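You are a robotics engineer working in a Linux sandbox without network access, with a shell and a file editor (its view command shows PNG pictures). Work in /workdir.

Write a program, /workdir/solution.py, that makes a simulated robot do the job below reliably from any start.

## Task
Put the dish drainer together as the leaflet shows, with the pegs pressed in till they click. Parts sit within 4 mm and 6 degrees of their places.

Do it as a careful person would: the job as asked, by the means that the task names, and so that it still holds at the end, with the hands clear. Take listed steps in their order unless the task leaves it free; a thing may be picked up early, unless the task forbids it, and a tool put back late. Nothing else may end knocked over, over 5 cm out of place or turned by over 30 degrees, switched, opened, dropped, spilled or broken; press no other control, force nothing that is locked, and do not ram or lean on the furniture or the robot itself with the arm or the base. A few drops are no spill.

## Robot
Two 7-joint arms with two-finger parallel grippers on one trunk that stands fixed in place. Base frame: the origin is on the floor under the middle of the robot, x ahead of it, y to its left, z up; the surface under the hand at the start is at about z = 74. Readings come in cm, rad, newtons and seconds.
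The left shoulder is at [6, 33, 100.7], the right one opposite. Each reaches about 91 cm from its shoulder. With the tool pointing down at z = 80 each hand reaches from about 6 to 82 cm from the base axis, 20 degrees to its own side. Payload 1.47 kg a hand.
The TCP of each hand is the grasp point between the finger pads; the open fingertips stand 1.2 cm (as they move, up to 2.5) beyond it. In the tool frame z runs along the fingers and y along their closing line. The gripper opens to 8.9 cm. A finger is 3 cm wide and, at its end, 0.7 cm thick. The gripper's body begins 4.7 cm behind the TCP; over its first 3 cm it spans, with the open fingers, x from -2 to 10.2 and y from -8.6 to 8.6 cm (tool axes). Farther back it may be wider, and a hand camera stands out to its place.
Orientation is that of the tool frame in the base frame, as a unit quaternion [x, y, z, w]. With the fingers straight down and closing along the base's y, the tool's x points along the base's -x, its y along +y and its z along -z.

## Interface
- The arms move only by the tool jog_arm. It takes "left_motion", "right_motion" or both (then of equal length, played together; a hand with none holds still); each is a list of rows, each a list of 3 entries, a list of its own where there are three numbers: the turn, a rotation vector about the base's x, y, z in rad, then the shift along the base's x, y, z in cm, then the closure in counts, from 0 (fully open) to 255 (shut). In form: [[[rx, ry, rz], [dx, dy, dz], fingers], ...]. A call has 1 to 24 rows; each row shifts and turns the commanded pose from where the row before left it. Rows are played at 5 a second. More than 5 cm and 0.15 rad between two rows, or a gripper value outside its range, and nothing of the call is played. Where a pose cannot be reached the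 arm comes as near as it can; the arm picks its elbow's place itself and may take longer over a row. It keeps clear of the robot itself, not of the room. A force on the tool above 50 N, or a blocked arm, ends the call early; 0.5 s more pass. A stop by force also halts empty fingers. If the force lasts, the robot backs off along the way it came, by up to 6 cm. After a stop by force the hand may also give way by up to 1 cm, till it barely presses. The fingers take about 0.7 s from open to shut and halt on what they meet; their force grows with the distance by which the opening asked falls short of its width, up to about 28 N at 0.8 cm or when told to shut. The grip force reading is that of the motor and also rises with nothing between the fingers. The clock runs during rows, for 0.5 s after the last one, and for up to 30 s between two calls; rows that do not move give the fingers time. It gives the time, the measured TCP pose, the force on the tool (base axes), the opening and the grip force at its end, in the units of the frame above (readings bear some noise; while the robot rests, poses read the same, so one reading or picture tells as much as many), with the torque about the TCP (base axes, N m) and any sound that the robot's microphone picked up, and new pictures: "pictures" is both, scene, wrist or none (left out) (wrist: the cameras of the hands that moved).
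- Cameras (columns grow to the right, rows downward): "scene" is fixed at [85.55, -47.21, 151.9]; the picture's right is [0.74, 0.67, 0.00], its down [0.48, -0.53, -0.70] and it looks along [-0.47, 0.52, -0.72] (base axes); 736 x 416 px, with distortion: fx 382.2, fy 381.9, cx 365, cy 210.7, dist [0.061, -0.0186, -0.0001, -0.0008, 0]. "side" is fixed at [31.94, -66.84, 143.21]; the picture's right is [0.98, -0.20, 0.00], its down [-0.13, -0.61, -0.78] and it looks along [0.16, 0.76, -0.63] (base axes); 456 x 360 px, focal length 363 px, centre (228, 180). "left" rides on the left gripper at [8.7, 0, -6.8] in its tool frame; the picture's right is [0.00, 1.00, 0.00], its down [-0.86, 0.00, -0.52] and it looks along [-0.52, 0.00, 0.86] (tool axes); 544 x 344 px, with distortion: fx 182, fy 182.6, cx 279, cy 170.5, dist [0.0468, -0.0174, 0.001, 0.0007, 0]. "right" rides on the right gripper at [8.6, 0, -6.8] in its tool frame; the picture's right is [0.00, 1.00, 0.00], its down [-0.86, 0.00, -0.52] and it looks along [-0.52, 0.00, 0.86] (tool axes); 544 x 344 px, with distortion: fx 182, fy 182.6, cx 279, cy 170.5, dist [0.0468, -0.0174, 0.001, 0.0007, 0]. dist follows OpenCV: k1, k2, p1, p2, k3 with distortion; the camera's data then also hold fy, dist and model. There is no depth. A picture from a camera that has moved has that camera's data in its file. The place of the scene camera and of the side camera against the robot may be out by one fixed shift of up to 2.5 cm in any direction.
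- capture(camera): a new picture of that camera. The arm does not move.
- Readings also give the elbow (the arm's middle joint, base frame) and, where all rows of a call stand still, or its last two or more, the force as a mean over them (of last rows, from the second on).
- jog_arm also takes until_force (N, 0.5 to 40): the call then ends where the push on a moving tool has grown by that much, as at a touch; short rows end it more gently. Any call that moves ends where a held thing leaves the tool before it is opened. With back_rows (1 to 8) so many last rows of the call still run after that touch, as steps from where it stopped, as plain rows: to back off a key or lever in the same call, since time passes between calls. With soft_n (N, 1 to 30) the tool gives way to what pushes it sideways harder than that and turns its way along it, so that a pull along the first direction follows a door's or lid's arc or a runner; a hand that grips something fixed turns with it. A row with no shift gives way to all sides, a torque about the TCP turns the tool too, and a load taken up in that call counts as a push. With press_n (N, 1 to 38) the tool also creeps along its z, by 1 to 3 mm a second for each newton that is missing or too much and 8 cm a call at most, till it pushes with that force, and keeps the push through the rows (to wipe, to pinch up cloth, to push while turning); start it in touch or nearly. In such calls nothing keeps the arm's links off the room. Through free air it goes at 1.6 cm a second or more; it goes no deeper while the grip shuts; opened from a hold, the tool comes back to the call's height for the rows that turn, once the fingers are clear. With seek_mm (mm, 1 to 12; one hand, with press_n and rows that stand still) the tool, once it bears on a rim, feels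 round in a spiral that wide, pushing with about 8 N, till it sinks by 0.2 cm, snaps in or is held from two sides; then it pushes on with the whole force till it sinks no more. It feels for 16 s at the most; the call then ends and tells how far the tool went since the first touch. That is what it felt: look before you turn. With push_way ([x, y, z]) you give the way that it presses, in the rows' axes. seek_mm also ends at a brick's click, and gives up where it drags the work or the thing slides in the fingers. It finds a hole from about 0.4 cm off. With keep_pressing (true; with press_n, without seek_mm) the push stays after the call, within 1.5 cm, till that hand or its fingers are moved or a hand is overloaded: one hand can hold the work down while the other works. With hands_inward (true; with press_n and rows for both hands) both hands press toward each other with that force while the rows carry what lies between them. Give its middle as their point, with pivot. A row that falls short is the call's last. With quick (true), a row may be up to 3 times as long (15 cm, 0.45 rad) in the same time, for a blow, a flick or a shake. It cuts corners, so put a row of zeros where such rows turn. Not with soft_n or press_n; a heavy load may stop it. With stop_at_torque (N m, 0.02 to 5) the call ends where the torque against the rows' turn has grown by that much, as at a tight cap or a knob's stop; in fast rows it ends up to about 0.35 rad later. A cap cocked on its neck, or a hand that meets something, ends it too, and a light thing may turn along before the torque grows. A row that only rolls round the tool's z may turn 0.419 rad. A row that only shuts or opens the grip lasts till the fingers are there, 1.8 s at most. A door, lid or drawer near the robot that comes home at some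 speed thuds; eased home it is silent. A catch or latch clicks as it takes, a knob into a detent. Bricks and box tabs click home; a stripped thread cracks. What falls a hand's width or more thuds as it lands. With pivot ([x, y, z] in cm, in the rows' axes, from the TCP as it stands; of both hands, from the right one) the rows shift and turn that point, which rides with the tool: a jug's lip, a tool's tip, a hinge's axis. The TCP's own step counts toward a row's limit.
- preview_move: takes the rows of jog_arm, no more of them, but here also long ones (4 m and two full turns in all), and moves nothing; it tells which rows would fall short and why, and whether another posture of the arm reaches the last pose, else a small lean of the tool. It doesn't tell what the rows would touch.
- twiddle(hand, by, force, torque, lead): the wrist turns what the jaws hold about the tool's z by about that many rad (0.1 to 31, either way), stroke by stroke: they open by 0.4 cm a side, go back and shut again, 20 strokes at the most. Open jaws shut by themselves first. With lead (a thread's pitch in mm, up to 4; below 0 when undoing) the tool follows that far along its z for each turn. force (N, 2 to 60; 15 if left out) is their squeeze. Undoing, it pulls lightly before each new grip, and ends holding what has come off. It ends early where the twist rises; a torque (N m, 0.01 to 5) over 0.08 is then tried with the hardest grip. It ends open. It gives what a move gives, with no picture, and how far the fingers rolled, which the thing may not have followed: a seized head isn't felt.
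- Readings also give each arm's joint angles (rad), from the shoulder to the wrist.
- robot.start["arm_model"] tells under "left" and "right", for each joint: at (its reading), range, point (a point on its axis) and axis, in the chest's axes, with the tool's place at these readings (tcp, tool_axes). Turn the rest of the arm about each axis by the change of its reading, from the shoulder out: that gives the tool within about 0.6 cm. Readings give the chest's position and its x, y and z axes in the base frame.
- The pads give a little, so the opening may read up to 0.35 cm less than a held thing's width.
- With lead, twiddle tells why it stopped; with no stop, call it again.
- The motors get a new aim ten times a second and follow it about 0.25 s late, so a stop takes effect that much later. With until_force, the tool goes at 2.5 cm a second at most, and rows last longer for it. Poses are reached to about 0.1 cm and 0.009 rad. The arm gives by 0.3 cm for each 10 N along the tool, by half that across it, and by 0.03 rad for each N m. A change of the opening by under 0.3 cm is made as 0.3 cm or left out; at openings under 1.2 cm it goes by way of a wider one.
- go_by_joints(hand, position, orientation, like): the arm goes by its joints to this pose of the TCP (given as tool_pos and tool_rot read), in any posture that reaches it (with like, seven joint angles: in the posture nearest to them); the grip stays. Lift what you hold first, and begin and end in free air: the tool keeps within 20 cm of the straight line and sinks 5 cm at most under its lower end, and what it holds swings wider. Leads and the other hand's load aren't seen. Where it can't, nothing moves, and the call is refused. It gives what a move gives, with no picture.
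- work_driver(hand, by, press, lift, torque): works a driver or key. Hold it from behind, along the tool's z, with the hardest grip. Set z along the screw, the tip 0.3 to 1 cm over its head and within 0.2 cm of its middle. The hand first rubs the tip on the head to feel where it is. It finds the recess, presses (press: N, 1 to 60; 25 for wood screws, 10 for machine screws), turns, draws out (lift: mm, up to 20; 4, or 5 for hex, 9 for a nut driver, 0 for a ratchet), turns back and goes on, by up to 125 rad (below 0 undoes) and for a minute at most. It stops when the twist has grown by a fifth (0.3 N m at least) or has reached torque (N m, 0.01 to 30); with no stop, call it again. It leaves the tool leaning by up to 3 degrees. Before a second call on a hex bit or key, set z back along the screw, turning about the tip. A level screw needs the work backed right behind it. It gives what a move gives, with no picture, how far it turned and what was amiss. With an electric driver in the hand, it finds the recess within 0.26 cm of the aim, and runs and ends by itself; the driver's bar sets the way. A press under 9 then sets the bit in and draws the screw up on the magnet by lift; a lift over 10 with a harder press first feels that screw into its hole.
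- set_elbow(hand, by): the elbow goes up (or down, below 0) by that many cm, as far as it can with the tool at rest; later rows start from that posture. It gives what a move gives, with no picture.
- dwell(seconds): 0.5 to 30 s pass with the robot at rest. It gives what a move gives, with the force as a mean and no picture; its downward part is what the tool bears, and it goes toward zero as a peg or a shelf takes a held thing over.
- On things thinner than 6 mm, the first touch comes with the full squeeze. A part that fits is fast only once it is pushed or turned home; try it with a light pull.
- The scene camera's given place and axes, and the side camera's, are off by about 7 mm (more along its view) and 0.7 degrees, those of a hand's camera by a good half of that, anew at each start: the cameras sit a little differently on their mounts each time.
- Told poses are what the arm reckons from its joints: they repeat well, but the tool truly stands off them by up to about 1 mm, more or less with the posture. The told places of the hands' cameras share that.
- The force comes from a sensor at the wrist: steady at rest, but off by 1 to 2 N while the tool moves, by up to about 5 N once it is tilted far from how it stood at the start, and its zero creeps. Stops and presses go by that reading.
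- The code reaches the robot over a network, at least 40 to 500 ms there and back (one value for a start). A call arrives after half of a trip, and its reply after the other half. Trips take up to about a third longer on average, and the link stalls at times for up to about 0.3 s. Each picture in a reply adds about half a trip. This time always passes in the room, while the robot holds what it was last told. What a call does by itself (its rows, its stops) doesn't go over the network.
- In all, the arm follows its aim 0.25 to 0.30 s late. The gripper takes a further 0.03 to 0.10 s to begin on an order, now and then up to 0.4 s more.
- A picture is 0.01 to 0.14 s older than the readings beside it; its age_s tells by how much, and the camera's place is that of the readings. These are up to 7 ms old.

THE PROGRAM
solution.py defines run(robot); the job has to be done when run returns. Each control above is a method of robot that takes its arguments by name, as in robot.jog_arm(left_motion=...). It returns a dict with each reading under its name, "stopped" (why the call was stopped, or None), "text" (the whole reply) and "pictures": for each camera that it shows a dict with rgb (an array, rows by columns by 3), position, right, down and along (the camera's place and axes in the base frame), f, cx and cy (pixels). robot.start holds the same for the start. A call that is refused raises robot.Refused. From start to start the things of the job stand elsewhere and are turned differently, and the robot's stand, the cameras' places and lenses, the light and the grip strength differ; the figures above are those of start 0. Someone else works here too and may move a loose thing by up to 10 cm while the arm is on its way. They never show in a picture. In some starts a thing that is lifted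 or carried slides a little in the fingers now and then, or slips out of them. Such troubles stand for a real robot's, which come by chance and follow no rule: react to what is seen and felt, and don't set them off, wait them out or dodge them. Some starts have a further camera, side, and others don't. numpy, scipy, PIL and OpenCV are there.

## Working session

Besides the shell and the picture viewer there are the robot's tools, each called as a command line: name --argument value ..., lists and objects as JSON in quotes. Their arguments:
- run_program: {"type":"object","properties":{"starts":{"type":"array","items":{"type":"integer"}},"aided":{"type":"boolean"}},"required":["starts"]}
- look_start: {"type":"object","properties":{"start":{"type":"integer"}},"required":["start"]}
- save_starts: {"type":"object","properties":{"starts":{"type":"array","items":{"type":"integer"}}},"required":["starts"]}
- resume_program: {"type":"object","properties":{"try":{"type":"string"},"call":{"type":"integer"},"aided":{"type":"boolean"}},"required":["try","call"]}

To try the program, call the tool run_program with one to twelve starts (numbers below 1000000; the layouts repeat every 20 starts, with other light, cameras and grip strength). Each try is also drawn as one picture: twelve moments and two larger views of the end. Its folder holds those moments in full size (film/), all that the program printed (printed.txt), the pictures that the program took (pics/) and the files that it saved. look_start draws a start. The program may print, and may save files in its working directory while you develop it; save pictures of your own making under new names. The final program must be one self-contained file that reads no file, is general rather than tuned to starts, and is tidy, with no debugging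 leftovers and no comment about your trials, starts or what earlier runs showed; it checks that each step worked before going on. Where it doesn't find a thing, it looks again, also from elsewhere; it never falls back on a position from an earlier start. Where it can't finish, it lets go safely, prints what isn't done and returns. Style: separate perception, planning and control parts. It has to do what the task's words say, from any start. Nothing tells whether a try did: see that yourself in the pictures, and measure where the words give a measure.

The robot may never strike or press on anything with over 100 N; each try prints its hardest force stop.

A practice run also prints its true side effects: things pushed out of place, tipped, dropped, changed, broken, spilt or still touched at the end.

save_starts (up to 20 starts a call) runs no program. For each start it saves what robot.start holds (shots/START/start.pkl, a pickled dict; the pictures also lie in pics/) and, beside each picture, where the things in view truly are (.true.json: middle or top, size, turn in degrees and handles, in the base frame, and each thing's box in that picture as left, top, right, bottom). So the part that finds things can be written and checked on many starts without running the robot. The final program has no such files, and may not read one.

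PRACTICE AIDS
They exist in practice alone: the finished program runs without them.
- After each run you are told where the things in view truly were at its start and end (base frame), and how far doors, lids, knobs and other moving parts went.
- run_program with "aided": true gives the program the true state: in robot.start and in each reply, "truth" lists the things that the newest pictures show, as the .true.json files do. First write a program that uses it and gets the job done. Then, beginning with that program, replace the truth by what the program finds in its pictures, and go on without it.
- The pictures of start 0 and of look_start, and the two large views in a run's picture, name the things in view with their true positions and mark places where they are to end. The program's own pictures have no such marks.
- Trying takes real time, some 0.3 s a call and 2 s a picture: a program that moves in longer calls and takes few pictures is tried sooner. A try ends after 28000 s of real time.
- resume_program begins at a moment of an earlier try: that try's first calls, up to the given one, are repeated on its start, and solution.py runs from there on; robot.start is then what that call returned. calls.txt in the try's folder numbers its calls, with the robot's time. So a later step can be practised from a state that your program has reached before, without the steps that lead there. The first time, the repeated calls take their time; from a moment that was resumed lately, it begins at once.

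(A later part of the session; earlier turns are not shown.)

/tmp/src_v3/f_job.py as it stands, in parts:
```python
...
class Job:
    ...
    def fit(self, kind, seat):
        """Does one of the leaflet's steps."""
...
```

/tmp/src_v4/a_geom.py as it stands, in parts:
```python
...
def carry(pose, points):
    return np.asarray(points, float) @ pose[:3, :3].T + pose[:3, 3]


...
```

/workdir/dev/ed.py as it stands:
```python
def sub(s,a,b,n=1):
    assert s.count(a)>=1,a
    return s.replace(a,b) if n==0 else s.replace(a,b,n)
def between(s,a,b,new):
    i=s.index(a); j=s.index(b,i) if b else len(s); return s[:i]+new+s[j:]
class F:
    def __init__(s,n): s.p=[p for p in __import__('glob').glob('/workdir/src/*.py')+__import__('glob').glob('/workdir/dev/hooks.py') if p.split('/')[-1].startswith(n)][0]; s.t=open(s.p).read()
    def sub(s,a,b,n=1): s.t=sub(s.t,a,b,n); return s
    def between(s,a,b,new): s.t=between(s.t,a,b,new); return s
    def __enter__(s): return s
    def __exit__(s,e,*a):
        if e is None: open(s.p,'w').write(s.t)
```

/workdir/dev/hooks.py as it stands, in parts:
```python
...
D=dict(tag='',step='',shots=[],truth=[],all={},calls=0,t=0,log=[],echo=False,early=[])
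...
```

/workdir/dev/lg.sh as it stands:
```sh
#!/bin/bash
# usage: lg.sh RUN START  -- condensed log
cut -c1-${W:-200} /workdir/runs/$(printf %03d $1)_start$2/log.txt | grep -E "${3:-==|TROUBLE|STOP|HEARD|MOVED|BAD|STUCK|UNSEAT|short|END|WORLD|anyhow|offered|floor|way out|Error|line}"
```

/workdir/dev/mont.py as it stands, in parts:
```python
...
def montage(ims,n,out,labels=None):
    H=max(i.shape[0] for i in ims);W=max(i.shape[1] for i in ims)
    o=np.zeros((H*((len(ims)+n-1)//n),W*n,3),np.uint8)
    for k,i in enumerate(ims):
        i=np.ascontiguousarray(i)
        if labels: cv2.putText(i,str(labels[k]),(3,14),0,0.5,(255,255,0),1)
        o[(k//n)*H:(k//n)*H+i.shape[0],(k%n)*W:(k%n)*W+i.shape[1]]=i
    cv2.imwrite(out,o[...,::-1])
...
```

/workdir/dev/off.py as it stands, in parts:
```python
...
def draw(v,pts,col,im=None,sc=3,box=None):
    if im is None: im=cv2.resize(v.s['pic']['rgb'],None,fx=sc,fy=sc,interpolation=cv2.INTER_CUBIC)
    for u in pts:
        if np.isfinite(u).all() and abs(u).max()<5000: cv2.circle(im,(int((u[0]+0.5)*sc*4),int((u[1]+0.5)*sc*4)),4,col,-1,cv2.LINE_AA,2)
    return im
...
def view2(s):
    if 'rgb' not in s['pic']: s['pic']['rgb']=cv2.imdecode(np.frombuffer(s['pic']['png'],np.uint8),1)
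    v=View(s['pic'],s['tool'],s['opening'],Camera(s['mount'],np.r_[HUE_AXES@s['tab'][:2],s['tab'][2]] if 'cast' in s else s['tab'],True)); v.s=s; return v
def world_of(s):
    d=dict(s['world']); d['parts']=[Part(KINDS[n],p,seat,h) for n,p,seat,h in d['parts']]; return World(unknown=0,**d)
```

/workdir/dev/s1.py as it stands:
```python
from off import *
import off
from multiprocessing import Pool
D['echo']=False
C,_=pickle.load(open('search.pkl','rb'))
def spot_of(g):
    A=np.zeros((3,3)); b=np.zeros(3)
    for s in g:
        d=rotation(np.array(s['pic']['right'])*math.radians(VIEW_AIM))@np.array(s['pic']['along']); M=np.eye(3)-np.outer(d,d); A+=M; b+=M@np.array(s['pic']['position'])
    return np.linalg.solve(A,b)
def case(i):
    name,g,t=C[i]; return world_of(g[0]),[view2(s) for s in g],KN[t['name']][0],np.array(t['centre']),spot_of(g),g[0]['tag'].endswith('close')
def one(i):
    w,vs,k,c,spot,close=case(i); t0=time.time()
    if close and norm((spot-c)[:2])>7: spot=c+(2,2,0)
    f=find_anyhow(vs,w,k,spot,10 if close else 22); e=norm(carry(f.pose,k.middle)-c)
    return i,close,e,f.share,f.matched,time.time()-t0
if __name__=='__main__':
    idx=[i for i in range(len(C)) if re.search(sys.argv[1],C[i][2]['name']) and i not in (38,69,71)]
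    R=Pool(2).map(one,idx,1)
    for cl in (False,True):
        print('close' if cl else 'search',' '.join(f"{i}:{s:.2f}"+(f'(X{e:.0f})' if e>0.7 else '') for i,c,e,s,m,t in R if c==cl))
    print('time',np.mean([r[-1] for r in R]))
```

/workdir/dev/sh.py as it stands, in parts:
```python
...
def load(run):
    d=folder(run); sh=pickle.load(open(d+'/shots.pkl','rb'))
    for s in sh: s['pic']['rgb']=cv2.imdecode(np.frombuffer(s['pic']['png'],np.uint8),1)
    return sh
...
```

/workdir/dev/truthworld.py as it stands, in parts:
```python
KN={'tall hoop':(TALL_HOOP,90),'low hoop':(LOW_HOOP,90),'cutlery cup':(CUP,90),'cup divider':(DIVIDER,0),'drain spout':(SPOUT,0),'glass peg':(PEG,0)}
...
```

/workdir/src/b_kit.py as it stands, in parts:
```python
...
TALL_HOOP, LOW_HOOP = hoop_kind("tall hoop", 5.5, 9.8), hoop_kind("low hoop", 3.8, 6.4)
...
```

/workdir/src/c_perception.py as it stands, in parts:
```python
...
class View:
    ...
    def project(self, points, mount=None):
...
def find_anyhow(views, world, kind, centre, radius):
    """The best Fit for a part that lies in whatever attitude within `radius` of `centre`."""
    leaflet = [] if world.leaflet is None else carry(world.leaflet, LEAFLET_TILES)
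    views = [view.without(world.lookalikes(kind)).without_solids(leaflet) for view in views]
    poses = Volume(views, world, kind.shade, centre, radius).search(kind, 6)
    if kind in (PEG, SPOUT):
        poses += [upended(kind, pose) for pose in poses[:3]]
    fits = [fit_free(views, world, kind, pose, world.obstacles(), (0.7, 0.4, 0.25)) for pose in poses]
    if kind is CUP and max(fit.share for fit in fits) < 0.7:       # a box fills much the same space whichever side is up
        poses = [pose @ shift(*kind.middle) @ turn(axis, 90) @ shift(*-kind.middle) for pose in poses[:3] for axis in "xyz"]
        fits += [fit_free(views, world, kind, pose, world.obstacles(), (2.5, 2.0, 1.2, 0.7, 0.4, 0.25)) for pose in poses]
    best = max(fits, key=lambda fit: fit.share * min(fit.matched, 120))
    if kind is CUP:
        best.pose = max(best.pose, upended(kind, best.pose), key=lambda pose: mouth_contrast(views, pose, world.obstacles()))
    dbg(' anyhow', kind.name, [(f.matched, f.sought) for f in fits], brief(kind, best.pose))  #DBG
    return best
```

```bash
cd /workdir; sed -n 160,200p src/c_perception.py; sed -n 340,452p src/c_perception.py; sed -n 588,668p src/c_perception.py; cat dev/mksearch.py; cd dev; W=200 ./lg.sh 27 20 | grep -n -i -B3 -A10 'BAD' | sed -n 1,60p
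```

```text
    def matched(self, pose):
        return int((abs(self.errors(pose)) < 1.2).sum())


@dataclass
class Fit:
    pose: np.ndarray
    sought: int
    matched: int
    doubt: np.ndarray           # standard deviations of the turn and of the shift, in the model's frame

    @property
    def share(self):
        return self.matched / max(self.sought, 1)


def solve(misfit, state, spread):
    """Robust least squares, with `spread` as the deviations from zero that are to be expected of the state."""
    for _ in range(6):
        errors = misfit(state)
        slopes = np.stack([(misfit(state + 1e-4 * step) - errors) / 1e-4 for step in np.eye(len(state))], axis=1)
        weights = 1 / (1 + (errors / max(1.0, 1.5 * np.median(abs(errors)) if len(errors) else 0)) ** 2)
        normal = slopes.T @ (slopes * weights[:, None]) + np.diag(spread ** -2.0)
        state = state - np.linalg.solve(normal, slopes.T @ (weights * errors) + state / spread ** 2)
    return state, np.sqrt(np.diag(inv(normal)))


def adjust(pose, sight, spread, reaches):
    """Moves a model till it matches the pictures. `sight(pose, reach)` gives the Marks found within `reach` cm."""
    state = np.zeros(6)
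    for reach in reaches:
        marks = sight(pose @ nudge(state), reach)
        state, doubt = solve(lambda x: np.concatenate([m.errors(pose @ nudge(x)) / m.noise for m in marks] + [[]]),
                             state, np.array(spread))
    pose = pose @ nudge(state)
    return Fit(pose, sum(m.sought for m in marks), sum(m.matched(pose) for m in marks), doubt)


# ---------------------------------------------------------------------------------------- the base

def bore_marks(view, base, bores, reach, cloud=None):


def wire_marks(view, kind, pose, reach, cloud, above):
    """A chrome wire shows as a strip, as wide as the wire, in which the picture is restless and has the colour of metal."""
    wire = kind.pieces[0]
    keep = view.shows(carry(pose, wire), cloud, 0.6) & (wire[:, 2] > above)
    tangents = np.gradient(view.project(carry(pose, wire)), axis=0)
    scale = view.scale(carry(pose, wire))
    keep &= norm(tangents, axis=1) > 0.1 * scale
    points, normals, scale = wire[keep], square_to(tangents[keep]), scale[keep, None]
    pixels, half, reaches = view.project(carry(pose, points)), WIRE_RADIUS * scale, np.maximum(reach * scale, 1.5)
    slack = math.ceil(reaches.max(initial=1) / STEP) + 1
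    side = math.ceil((half.max(initial=1) + 4) / STEP)
    ticks = np.arange(-slack - side, slack + side + 1) * STEP
    colours = profiles_across(view, view.rgb, pixels, normals, ticks)
    change = norm(np.gradient(colours, STEP, axis=1), axis=2) / (20 + colours.mean(axis=2))
    beyond = abs(np.arange(-side, side + 1) * STEP) - half
    inside, rim, beside = (weights / weights.sum(axis=1, keepdims=True)
                           for weights in (ramp(beyond, 0.5, -0.5), np.exp(-beyond ** 2 / 1.2), np.exp(-(beyond - 2.8) ** 2 / 1.2)))
    cues = ((change / (change + 0.05), rim - beside), (profiles_across(view, view.shade("metal"), pixels, normals, ticks), 0.15 * (inside - beside)))
    worth = sum(np.einsum("nok,nk->no", np.lib.stride_tricks.sliding_window_view(rows, 2 * side + 1, axis=1), weights) for rows, weights in cues)
    worth *= view.sample(view.free, pixels[:, None] + ticks[side:-side, None] * normals[:, None])
    offsets = abs(ticks[side:-side])
    best = (worth * ramp(offsets / reaches, 4.0, 0) * (offsets <= reaches)).argmax(axis=1)
    near = abs(np.arange(worth.shape[1]) - best[:, None]) <= 2
    found = np.where(worth[np.arange(len(best)), best] > 0.1, (peaks(np.where(near, worth, 0)) - slack) * STEP, np.nan)
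    return Marks(view, points, pixels + found[:, None] * normals, normals, 1.0)


def part_marks(view, kind, pose, reach, cloud=None, above=-1.0):
    """Marks on a part, leaving out its foot up to the height `above`."""
    if kind in HOOPS:
        return wire_marks(view, kind, pose, reach, cloud, max(above, 0.1))
    points, normals = outline(view, kind, pose)
    seen = view.shows(carry(pose, points), cloud, 0.4) & (points[:, 2] > above)
    return edge_marks(view, pose, points[seen], normals[seen], reach, None if kind is DIVIDER else "green", 1.0)


def fit_part(views, kind, pose, pivot, spread, reaches, cloud=None, above=-1.0):
    """Fits a part's pose. `spread` is how far it may turn about, and shift along, the axes of the frame `pivot` in it."""
    def sight(pivot_pose, reach):
        marks = [part_marks(view, kind, pivot_pose @ inv(pivot), reach, cloud, above) for view in views]
        for mark in marks:
            mark.points = carry(inv(pivot), mark.points)
        return marks

    fit = adjust(pose @ pivot, sight, spread, reaches)
    fit.pose = fit.pose @ inv(pivot)
    if kind is PEG:     # its spin doesn't show, so that stays as it was
        fit.pose = fit.pose @ turn("z", -yaw_of(inv(pose) @ fit.pose))
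    return fit


def likelier(expected, *others):
    """The fit near the expected pose, unless another one is clearly better."""
    best = max(others, key=lambda fit: fit.matched * fit.share)
    return best if best.matched * best.share > 1.4 * expected.matched * expected.share + 3 else expected


def fit_upright(views, kind, pose, cloud):
    """Fits a part that stands in its holder or its seat, where it can lean, and slide along a slot."""
    above = {PEG: 1.7, DIVIDER: 3.0}.get(kind, kind.size[2] - 2.6 if kind in HOOPS else 0.2)
    spread = np.array((0.015, 0.015, 0.001, 0.08, 0.08, 0.03) if kind is PEG else (0.015, 0.003, 0.006, 0.08, 0.08, 0.03))
    wide = spread * ((5, 5, 1, 1, 1, 1) if kind is PEG else (5, 1, 1, 8, 1, 1))
    return likelier(fit_part(views, kind, pose, np.eye(4), spread, (0.5, 0.25), cloud, above),
                    fit_part(views, kind, pose, np.eye(4), wide, (1.3, 0.9, 0.5, 0.25), cloud, above))


def fit_free(views, world, kind, pose, cloud, reaches=(1.2, 0.6, 0.3)):
    """Fits a part that rests freely, in whatever attitude."""
    pivot = shift(*kind.middle)
    fit = fit_part(views, kind, pose, pivot, (0.1, 0.1, 0.2, 0.8, 0.8, 0.5), reaches, cloud)
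    floor = world.floor(carry(fit.pose, kind.cloud[kind.cloud[:, 2] == 0] * 0.9))
    if kind in (CUP, SPOUT) and tilt_of(fit.pose) < 4 and abs(fit.pose[2, 3] - floor.max()) < 0.5:
        x, y, _ = carry(fit.pose, kind.middle)
        flat = fit_part(views, kind, upright(x, y, floor.max(), yaw_of(fit.pose)), pivot, (0.001, 0.001, 0.1, 0.5, 0.5, 0.01), (0.3, 0.2), cloud)
        if flat.share > 0.85 * fit.share:
            return flat
    return fit


def offset_between(kind, a, b):
    """The farthest that any point of a part lies apart in two poses."""
    return distances(carry(a, kind.core), carry(b, kind.core)).max() if kind is PEG else norm(carry(a, kind.core) - carry(b, kind.core), axis=1).max()


def fit_in_hand(own, others, kind, held, pivot, cloud):
    """Fits a part's pose in the tool frame, in which the views are given too.

    The hand's own view tells small errors best. A slide between the pads shows only from the side, in the other views.
    """
    rolls = kind in HOOPS
    spread = np.array((0.012 if rolls else 0.003, 0.012, 0.003, 0.06, 0.05, 0.05))
    expected = fit_part([own], kind, held, pivot, spread, (0.25, 0.2), cloud)
    if not others and expected.share > 0.5:
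        return expected
    wide = spread * (10 if rolls else 1, 10, 1, 10, 1, 10)

    def fits_from(changes):
        return [fit_part([own, *others], kind, held @ pivot @ change @ inv(pivot), pivot, wide, reaches, cloud)
                for change in changes for reaches in ((1.3, 0.8, 0.5, 0.3, 0.2), (0.4, 0.3, 0.2))]

    fits = fits_from([shift(x, 0, z) for x, z in ((0, 0), (1, 0), (-1, 0), (0, 1), (0, -1))])
    if max(fit.share for fit in fits) < 0.7:
        fits += fits_from([turn("y", pitch) for pitch in (12, -12, 24, -24)] + [turn("x", roll) for roll in range(-70, 71, 10) if rolls])
    best = max(fits, key=lambda fit: fit.matched * fit.share)
    unmoved = fit_part([own, *others], kind, expected.pose, pivot, spread / 3, (0.2,), cloud)
    dbg_fits(held, kind, expected, unmoved, best)  #DBG
    clearly_better = best.share > max(0.55, unmoved.share + 0.13) and best.matched > unmoved.matched + 4
    return best if clearly_better and offset_between(kind, best.pose, expected.pose) > 0.2 else expected


# ----------------------------------------------------------------------------- searching the table


class Volume:
    """From 0 to 1, how much some views agree on a shade, throughout the space over a piece of the table."""
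    STEP = 0.3

    def __init__(self, views, world, shade, centre, radius):
        self.low = np.r_[centre[:2] - radius, world.table - 0.6]
        shape = np.ceil(np.array([2 * radius, 2 * radius, PARTS_HEIGHT + 2]) / self.STEP).astype(int)
        self.cells = (self.low + self.STEP * np.moveaxis(np.indices(shape), 0, -1)).reshape(-1, 3)
        votes, voters = np.zeros((2, len(self.cells)))
        for view in views:
            u, v = np.clip(np.rint(view.project(self.cells)), 0, np.array(view.free.shape[::-1]) - 1).astype(int).T
            votes += (view.shade(shade) * view.free)[v, u]
            voters += view.free[v, u]
        barred = self.cells[:, 2] < world.floor(self.cells) - 0.2
        if world.leaflet is not None:
            x, y, z = carry(inv(world.leaflet), self.cells).T
            barred |= (x > 0.73 * z) & (abs(y) < 22)
        self.barred = np.pad(barred.reshape(shape)[1:-1, 1:-1, 1:-1], 1, constant_values=True)
        self.values = (((votes + 0.3) / (voters + 0.8)) ** 2).reshape(shape).astype(np.float32) * ~self.barred

    def mean(self, values, matrices, origins, points):
        """The mean of the values at some points, for each of many poses."""
        places = (matrices @ points.T.astype(np.float32) + (origins - self.low).astype(np.float32)[:, :, None]) / self.STEP + 0.5
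        i, j, k = (np.clip(places[:, axis].astype(np.int32), 0, size - 1) for axis, size in enumerate(values.shape))
        return values[i, j, k].mean(axis=1)

    def search(self, kind, count):
        """Distinct poses in which the part fills the shade best, found by random trial and improvement."""
        random = np.random.default_rng(0)
        core = kind.core - kind.middle
        halo = grid(*(span(low - 1.2, high + 1.2, 0.4) for low, high in zip(core.min(axis=0), core.max(axis=0))))
        halo = halo[abs(distances(halo, core) - 1.05) < 0.15]
        if kind is CUP:
            halo = halo[np.any(abs(halo) > np.array(kind.size) / 2, axis=1)]
        odds = self.values.ravel().astype(float) ** 4
        matrices = Rotation.random(120000, random).as_matrix().astype(np.float32)
        origins = (self.cells[random.choice(len(odds), len(matrices), p=odds / odds.sum())]
                   - np.einsum("nij,nj->ni", matrices, random.choice(core, len(matrices))))
        for blur, keep, probes in ((0.7, 2000, 24), (0.4, 400, 48), (0.15, 120, 160)):
            values = ndimage.gaussian_filter(self.values, blur / self.STEP)
            allowed = np.where(self.barred, -1, values)
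            inside, outside = (points[np.linspace(0, len(points) - 1, probes).astype(int)] for points in (core, halo))

            def worth(*poses):
                return self.mean(allowed, *poses, inside) - self.mean(values, *poses, outside)

            best = np.argsort(-worth(matrices, origins))[:keep]
            matrices, origins = matrices[best], origins[best]
            scores = worth(matrices, origins)
            for _ in range(60):
                swings, steps = random.normal(size=(2, keep, 3)) * blur * random.uniform(0.1, 1.2, (keep, 1))
                tried = Rotation.from_rotvec(swings / 4).as_matrix().astype(np.float32) @ matrices, origins + steps
                new = worth(*tried)
                better = new > scores
                matrices[better], origins[better], scores[better] = tried[0][better], tried[1][better], new[better]
        found = []
        for k in np.argsort(-scores):
            pose = frame(Rotation.from_matrix(matrices[k]).as_matrix(), origins[k]) @ shift(*-kind.middle)
            if all(distances(carry(pose, kind.core), carry(other, kind.core)).max() > 0.9 for other in found):
                found.append(pose)
        return found[:count]


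def upended(kind, pose):
    return pose @ shift(z=kind.size[2]) @ turn("x", 180)


def mouth_contrast(views, pose, cloud):
    """How much darker than its rim the cup's top is: above 0 if the mouth is there, below if it isn't, 0 if unseen."""
    top, contrasts = pose @ shift(z=CUP.size[2]), []
    rim = carry(top, rectangle_marks((0, 0), (4.33, 2.63), 0, 0.6, 0.4)[:, 0])
    inside = carry(top, grid(span(-3.75, 3.75, 0.4), span(-2.05, 2.05, 0.4), (0,)))
    for view in views:
        seen = [points[view.shows(points, cloud)] for points in (rim, inside)]
        if unit(carry(inv(top), view.eye))[2] > 0.2 and len(seen[0]) > 0.3 * len(rim) and len(seen[1]) > 0.4 * len(inside):
            light, dark = (np.percentile(view.sample(view.grey, view.project(points)), 25) for points in seen)
            contrasts.append(light - dark - 0.3)
    return np.median(contrasts) if contrasts else 0.0

from off import *
import os
P='/workdir/dev/search.pkl'
out,done=pickle.load(open(P,'rb')) if os.path.exists(P) else ([],set())
for d in sorted(glob.glob('/workdir/runs/*/shots.pkl')):
    name=d.split('/')[-2]
    if name in done or int(name[:3])<11: continue
    done.add(name); sh=pickle.load(open(d,'rb')); groups=[]
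    for s in sh:
        if re.search('(search|close)$',s['tag']) and s.get('world'):
            if groups and groups[-1][-1]['tag']==s['tag'] and s['call']-groups[-1][-1]['call']<9 and len(groups[-1])<6 and groups[-1][-1]['hand']==s['hand']: groups[-1].append(s)
            else: groups.append([s])
    seen={}
    for g in groups:
        if len(g)<4 or 'tab' not in g[0]: continue
        w=world_of(g[0]); tr={}
        for s in g:
            for t in s['truth']:
                if t['name'] in KN: tr.setdefault((t['name'],tuple(np.round(t['centre']))),[]).append(t)
        A=sum(np.eye(3)-np.outer(s['tool'][:3,2],s['tool'][:3,2]) for s in g)
        for (n,c),ts in tr.items():
            k=KN[n][0]; c=np.array(ts[0]['centre'])
            if any(p.kind is k and norm(p.centre-c)<1.5 for p in w.parts): continue
            vs=[np.array(s['pic']['position']) for s in g]
            if len(ts)<3 or norm(np.mean(vs,0)[:2]-c[:2])>17: continue
            key=(n,tuple(np.round(c/2)),g[0]['tag'][-5:])
            seen[key]=seen.get(key,0)+1
            if seen[key]<=2: out.append((name,g,ts[0]))
pickle.dump((out,done),open(P,'wb'))
for i,(name,g,t) in enumerate(out): print(i,name[1:3]+'.'+name[9:],g[0]['tag'],len(g),t['name'],t['centre'],t.get('tilt'),end=' | ')
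39-== 5low_ left cost 0.0 lean 20 w 0.6 at [0.  0.  6.1] fitting True aside False t 943.2 call 577
40-== DROP low hoop 1 12 [42.42 54.34 94.46]
41-TROUBLE 5low_hover the low hoop slipped out of the fingers call 593
42: anyhow low hoop [(209, 228), (209, 228), (211, 229), (136, 143), (210, 228), (129, 142)] T d=[ 0.88  0.05 -0.97] yaw=89.3 tilt=107/88.3 BAD
43: anyhow low hoop [(217, 224), (217, 224), (136, 141), (136, 142), (137, 141), (135, 142)] T d=[-0.96 -0.   -0.85] yaw=90.0 tilt=107/90.2 BAD
44-== 5low_ left cost 2.5 lean 0 w 0.6 at [-3.8  0.   0.6] fitting False aside False t 1007.5 call 618
45: part see 63 70 [ 0.06  0.04 -0.03] T d=[-1.01 -0.02 -0.84] yaw=89.3 tilt=107/88.8 BAD
46: part pre 78 86 [-0.01  0.   -0.  ] T d=[-1.   -0.02 -0.83] yaw=89.3 tilt=107/89.1 BAD
47: part at 93 102 [0.   0.02 0.  ] T d=[-1.   -0.04 -0.83] yaw=89.4 tilt=107/89.7 BAD
48- floor -0.007 [ 0.3 -0.2  0.1]
49-TROUBLE 5low_at the fingers missed the low hoop call 643
50-WORLD t 1177.1 11 base T d=[ 0.15 -0.02] yaw=0.4
51- anyhow low hoop [(231, 231), (231, 231), (231, 231), (140, 141), (140, 141), (142, 143)] T d=[ 0.06  0.01 -0.02] yaw=-6.6 tilt=104/104.8
52: anyhow low hoop [(218, 225), (218, 225), (137, 139), (218, 225), (137, 152), (138, 152)] T d=[ 0.91 -0.   -0.88] yaw=82.7 tilt=104/88.1 BAD
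53-== 5low_ left cost 3.3 lean 0 w 0.6 at [3.8 0.  0.6] fitting False aside False t 1210.8 call 736
54: part see 67 70 [ 0.04 -0.   -0.01] T d=[ 0.87 -0.03 -0.86] yaw=83.1 tilt=104/87.9 BAD
55: part pre 70 85 [-0.02  0.02 -0.  ] T d=[ 0.91 -0.01 -0.86] yaw=83.5 tilt=104/88.2 BAD
56: part at 88 100 [-0.02 -0.01 -0.01] T d=[ 0.93  0.   -0.85] yaw=83.6 tilt=104/88.3 BAD
57- floor -0.015 [0.  0.1 0.1]
58-TROUBLE 5low_at the fingers missed the low hoop call 762
59-WORLD t 1376.9 11 base T d=[ 0.16 -0.02] yaw=0.4
60: anyhow low hoop [(228, 229), (228, 229), (228, 229), (140, 141), (140, 140), (141, 141)] T d=[-1.01 -0.04 -0.82] yaw=74.9 tilt=102/87.8 BAD
61: anyhow low hoop [(211, 223), (214, 224), (211, 223), (214, 224), (140, 166), (134, 136)] T d=[ 1.02  0.   -0.82] yaw=74.7 tilt=102/87.0 BAD
62-== 5low_ left cost 4.0 lean 0 w 0.6 at [3.8 0.  0.6] fitting False aside False t 1412.2 call 852
63: part see 58 70 [ 0.12  0.01 -0.03] T d=[ 0.9  -0.05 -0.78] yaw=75.2 tilt=102/86.2 BAD
64: part pre 70 85 [-0.08  0.1  -0.  ] T d=[ 1.02 -0.02 -0.78] yaw=76.0 tilt=102/86.2 BAD
65: part at 82 100 [-0.04 -0.02  0.  ] T d=[ 1.05  0.01 -0.79] yaw=75.2 tilt=102/86.7 BAD
66- floor 0.008 [ 0.1  0.1 -0.3]
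67-TROUBLE 5low_at the fingers missed the low hoop call 876
68-WORLD t 1577.3 11 base T d=[ 0.13 -0.02] yaw=0.4
69- anyhow low hoop [(223, 228), (223, 228), (223, 228), (223, 228), (142, 151), (141, 152)] T d=[-0.06 -0.03  0.04] yaw=-22.6 tilt=100/99.7
70- anyhow low hoop [(215, 225), (214, 225), (138, 152), (216, 225), (138, 152), (139, 154)] T d=[-0.06 -0.05  0.03] yaw=-21.7 tilt=100/100.0
71-== 5low_ left cost 4.5 lean 15 w 0.6 at [3.8 0.  3.1] fitting False aside False t 1611.6 call 969
72- floor -0.023 [ 0.   0.1 -0.2]
73-== hand over to right cost 2.3 fitting True w 0.6 at [0.  0.  6.1] leans 46 95 call 994
74- offered 4 93 101 1 0.231 T d=[0.22 0.01 0.15] yaw=48.9 tilt=73/72.3
75- offered 5 120 128 1 0.079 T d=[0.26 0.02 0.18] yaw=47.5 tilt=73/72.2
76- offered 6 140 152 1 0.048 T d=[0.27 0.   0.16] yaw=47.3 tilt=73/72.4
77-TROUBLE 5low_hover the robot refused a move: it found no way there; nothing moved call 1025
78-WORLD t 1826.5 11 base T d=[ 0.17 -0.03] yaw=0.4
79: held near 0.57 prior T d=[0.34 0.21 0.3 ] yaw=-1.3 tilt=3/0.3 BAD | 14/16 [ 0.01 -0.01 -0.01] [ 0.4 -0. ] | 23/35 [ 0.02 -0.01 -0.01] [ 0.4 -0.1] | 28/34 [ 0.15  0.07 -0.05] [1.2 2.6] -> T d=[0.18 0.
80-== 6low_ left cost 0.0 lean 20 w 0.6 at [0.  0.  6.1] fitting True aside False t 1893.3 call 1132
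81: held near 0.57 prior T d=[-0.03 -0.04 -0.35] yaw=-1.4 tilt=5/0.3 BAD | 15/18 [-0.05 -0.05  0.01] [-0.8  0.3] | 20/28 [-0.05 -0.05  0.01] [-0.8  0.4] | 23/27 [-0.12  0.01 -0.45] [-2.5 -1.2] -> T d=[ 0
82: held near 0.57 prior T d=[-0.05  0.01 -0.38] yaw=-0.9 tilt=4/0.1 BAD | 15/18 [ 0.    0.01 -0.  ] [-0.1  0.2] | 21/28 [-0.    0.01 -0.  ] [-0.1  0.2] | 25/29 [-0.14  0.05 -0.07] [0.8 2.1] -> T d=[-0.0
83-== straighten -0.1
84-== 7cup_ right cost 0.0 lean 0 w 5.6 at [0.  0.  7.8] fitting True aside False t 2006.4 call 1213
85-  HEARD thud call 1239 hover
86-== DROP cup 9 12 [38.44 -8.53 96.08]
87-TROUBLE 7cup_hover the cup slipped out of the fingers call 1241
88- anyhow cup [(175, 422), (78, 442), (423, 466), (421, 466), (182, 419), (90, 394)] T d=[-0.07 -0.06  0.03] yaw=0.4 tilt=60/59.7
89- anyhow cup [(430, 473), (429, 473), (429, 473), (113, 465), (108, 468), (147, 431)] T d=[-0.1  -0.03  0.07] yaw=0.5 tilt=60/59.2
90-== 7cup_ right cost 6.1 lean 15 w 0.28 at [4.36 0.6  8.9 ] fitting False aside False t 2096.5 call 1266
91-== hand over to left cost 3.6 fitting False w 5.6 at [-2.5   0.    4.75] leans 45 45 call 1290
92- offered 4 241 268 1 0.196 T d=[-0.03 -0.11 -0.26] yaw=34.4 tilt=59/59.5
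--
127-== 5tal_ left cost 0.0 lean 20 w 0.6 at [0.  0.  9.5] fitting True aside False t 3020.3 call 1799
128-== 6low_ left cost 0.0 lean 20 w 0.6 at [0.  0.  6.1] fitting True aside False t 3068.4 call 1827
129-== 7low_ left cost 0.0 lean 20 w 0.6 at [0.  0.  6.1] fitting True aside False t 3120.5 call 1861
130: held near 0.57 prior T d=[-0.6   0.42  0.88] yaw=-0.5 tilt=4/0.3 BAD | 15/15 [ 0.02  0.07 -0.  ] [ 0.6 -0.1] | 17/25 [ 0.03  0.08 -0.  ] [ 0.7 -0.1] | 21/24 [-0.56  0.33  0.41] [3.6 0.6] -> T d=[-0.6
131: held near 0.57 prior T d=[-0.62  0.4   0.88] yaw=0.2 tilt=4/0.3 BAD | 14/15 [0.01 0.   0.01] [ 0.4 -0.2] | 17/25 [0.01 0.   0.01] [ 0.5 -0.2] | 23/32 [-0.41 -0.34 -1.24] [ 3.1 -2.9] -> T d=[-0.62  0.
```

```bash
cd /workdir/dev; export OMP_NUM_THREADS=1; cat > s3.py <<'E'
from off import *
sh=load('27.20')
g=[s for s in sh if 600<=s['call']<=618 and s['tag'].endswith('close')]
print([s['call'] for s in g])
w=world_of(g[0]); vs=[view2(s) for s in g]
t=[t for t in g[0]['truth'] if t['name'] in KN and KN[t['name']][0] is LOW_HOOP]
print(t)
c=[np.array(x['centre']) for x in t if x.get('tilt',0)>30][0]
D['truth']=g[0]['truth']
f=find_anyhow(vs,w,LOW_HOOP,c,10)
ims=[]
for v in vs:
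    u=v.project(carry(f.pose,LOW_HOOP.core)); im=draw(v,u,(255,0,0))
    cc=((u.min(0)+u.max(0))/2*3); ims.append(cv2.getRectSubPix(im,(420,420),(float(cc[0]),float(cc[1]))))
montage(ims,3,'/tmp/a.png')
E
python3 s3.py
```

```text
[608, 610, 612, 614, 616, 618]
[{'name': 'low hoop', 'centre': [56.8, 45.7, 78.1], 'size': [0.6, 8.3, 6.4], 'yaw': -96.0, 'tilt': 0, 'foot_top_z': [74.9, 81.3]}, {'name': 'low hoop', 'centre': [42.8, 59.0, 75.1], 'size': [0.6, 8.3, 6.4], 'yaw': 84.0, 'tilt': 107, 'foot_top_z': [73.9, 76.3]}]
 anyhow low hoop [(217, 224), (217, 224), (137, 141), (136, 142), (137, 141), (138, 142)] T d=[ 0.95 -0.03 -0.98] yaw=89.0 tilt=107/90.8 BAD
```

View /tmp/a.png

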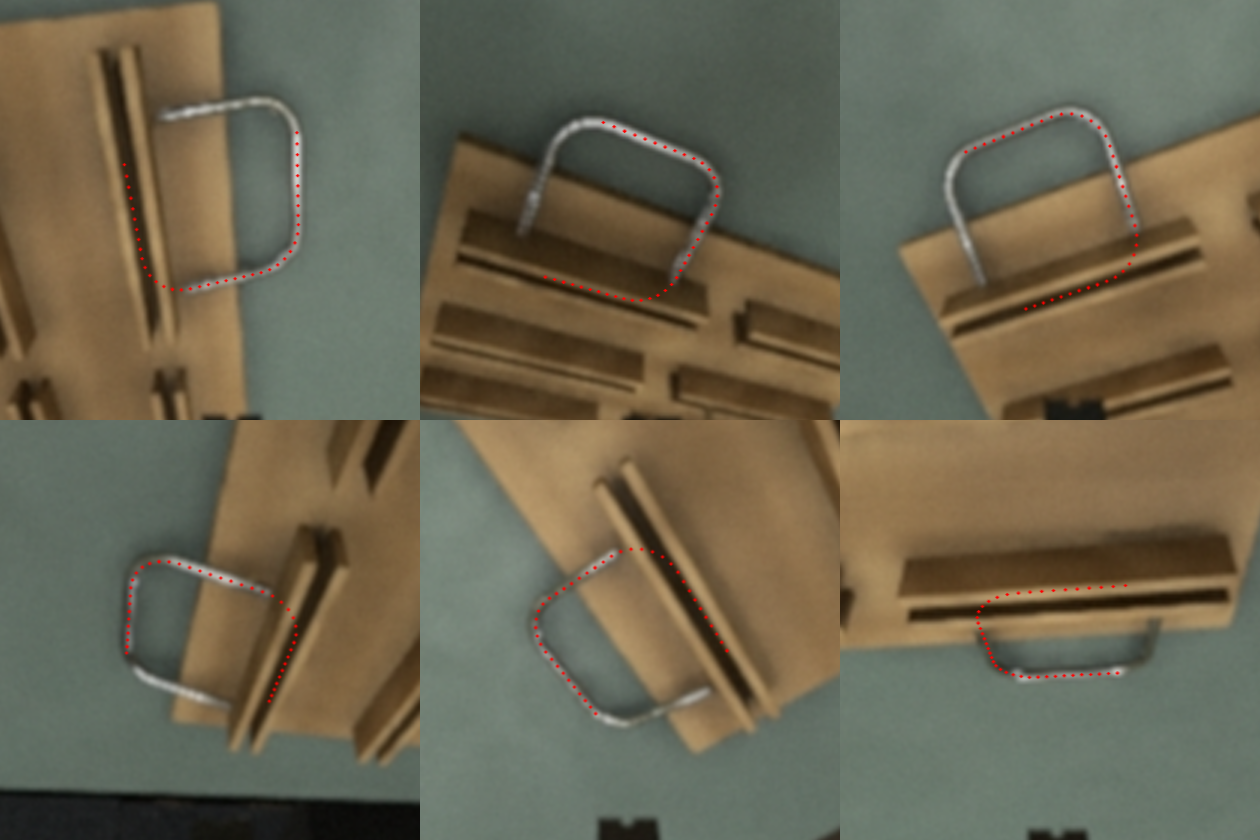

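```bash
cd /workdir/dev; export OMP_NUM_THREADS=1; python3 mksearch.py | tr '|' '\n' | tail -3; (time python3 s1.py '.') 2>&1 | tail -8
cd /workdir; PYTHONPATH=dev python3 - <<'E'
from ed import F
with F('c_') as f:
    f.sub("best = max(fits, key=lambda fit: fit.share * min(fit.matched, 120))","best = max(fits, key=lambda fit: fit.matched * fit.share ** 3)")
E
cd dev; (time python3 s1.py '.') 2>&1 | tail -8
```

```text
 165 27.47 10peg_Rsearch 6 glass peg [55.4, -5.4, 77.3] 69 
 166 27.47 10peg_Rclose 6 glass peg [55.4, -5.4, 77.3] 69 
 search 0:0.98 2:0.96 4:0.96 6:0.70 8:0.56(X2) 10:0.94 12:0.57(X1) 14:0.57(X3) 16:0.87 18:0.79 20:0.94 22:0.94 24:0.97 26:0.78 28:0.69(X23) 29:0.89 31:0.92 33:0.81 35:0.85 37:0.85 41:0.94 43:0.95 45:0.91 47:0.98 48:0.91 51:0.97 53:0.94 55:0.86 56:0.99 58:0.77 60:0.72 62:0.82 64:0.63(X27) 65:1.00 67:0.95 70:0.79 73:0.59(X1) 74:0.84 76:0.85 78:0.91 79:0.99 81:0.87 83:0.99 85:0.94 87:0.95 89:0.92 91:0.91(X13) 92:0.91(X18) 93:0.91(X22) 94:0.91(X25) 95:0.77 98:0.86 100:0.99 102:0.93 104:0.84 106:0.93 108:0.88 110:0.96(X1) 112:1.00 114:1.00(X1) 116:0.88 118:0.56(X28) 119:0.99 120:0.89 122:0.79 124:0.80 126:0.76 130:0.97 132:0.89 135:0.95 137:0.99 139:1.00 141:0.41(X2) 142:0.78 145:0.82 147:0.93 149:0.97 151:0.98 153:0.93 155:0.98 157:0.99 159:0.99 161:0.99 163:0.87 165:0.90
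close 1:0.96 3:0.97 5:0.96 7:0.82 9:0.90 11:0.53(X5) 13:0.77 15:0.73 17:0.86 19:0.71 21:0.94 23:0.95 25:0.99 27:0.82 30:0.87 32:0.88 34:0.81 36:0.87 39:0.93 40:0.78 42:0.89 44:0.93 46:0.96 49:0.90 50:0.95 52:0.89 54:0.93 57:0.98 59:0.68 61:0.37(X9) 63:0.78 66:0.95 68:0.89 72:0.76 75:0.76 77:0.79 80:0.99 82:0.85 84:1.00 86:0.89 88:0.86 90:0.86 96:0.48(X7) 97:0.73 99:0.60(X1) 101:0.95 103:0.94 105:0.83 107:0.93 109:0.92 111:0.97(X1) 113:0.99(X1) 115:0.99(X1) 117:0.92 121:0.91 123:0.78 125:0.79 127:0.88 128:0.76 129:0.83 131:0.97 133:0.91 134:0.98 136:0.96 138:0.98 140:0.98 143:0.45(X1) 144:0.45(X2) 146:0.79 148:0.95 150:0.95 152:0.97 154:0.91 156:0.95 158:0.95 160:0.92 162:0.94 164:0.88 166:0.90
time 1.9379898295169924

real	2m46.390s
user	5m11.908s
sys	0m13.728s
search 0:0.98 2:0.96 4:0.96 6:0.70 8:0.56(X2) 10:0.94 12:0.57(X1) 14:0.57(X3) 16:0.87 18:0.79 20:0.94 22:0.94 24:0.97 26:0.78 28:0.69(X23) 29:0.89 31:0.92 33:0.81 35:0.85 37:0.85 41:0.94 43:0.95 45:0.91 47:0.98 48:0.91 51:0.97 53:0.94 55:0.86 56:0.99 58:0.77 60:0.72 62:0.82 64:0.56(X10) 65:1.00 67:0.95 70:0.79 73:0.59(X1) 74:0.84 76:0.85 78:0.91 79:0.99 81:0.87 83:0.99 85:0.94 87:0.95 89:0.92 91:0.91(X13) 92:0.91(X18) 93:0.91(X22) 94:0.91(X25) 95:0.77 98:0.86 100:0.99 102:0.93 104:0.84 106:0.93 108:0.88 110:0.92 112:1.00 114:1.00 116:0.88 118:0.56(X28) 119:0.99 120:0.89 122:0.79 124:0.80 126:0.76 130:0.97 132:0.89 135:0.95 137:0.99 139:1.00 141:0.41(X2) 142:0.78 145:0.82 147:0.93 149:0.97 151:0.98 153:0.93 155:0.98 157:0.99 159:0.99 161:0.99 163:0.87 165:0.90
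close 1:0.96 3:0.97 5:0.96 7:0.82 9:0.90 11:0.53(X5) 13:0.77 15:0.73 17:0.86 19:0.71 21:0.94 23:0.95 25:0.99 27:0.82 30:0.87 32:0.88 34:0.81 36:0.87 39:0.93 40:0.78 42:0.89 44:0.93 46:0.96 49:0.90 50:0.95 52:0.89 54:0.93 57:0.98 59:0.68 61:0.37(X9) 63:0.78 66:0.95 68:0.89 72:0.76 75:0.76 77:0.79 80:0.99 82:0.85 84:1.00 86:0.89 88:0.86 90:0.86 96:0.48(X7) 97:0.73 99:0.60(X1) 101:0.95 103:0.94 105:0.83 107:0.93 109:0.92 111:0.97 113:0.97 115:0.96 117:0.92 121:0.91 123:0.78 125:0.79 127:0.88 128:0.76 129:0.83 131:0.97 133:0.91 134:0.98 136:0.96 138:0.98 140:0.98 143:0.45(X1) 144:0.45(X2) 146:0.79 148:0.95 150:0.95 152:0.97 154:0.91 156:0.95 158:0.95 160:0.92 162:0.94 164:0.88 166:0.90
time 1.9896733150249575

real	2m50.806s
user	5m18.972s
sys	0m15.019s
```

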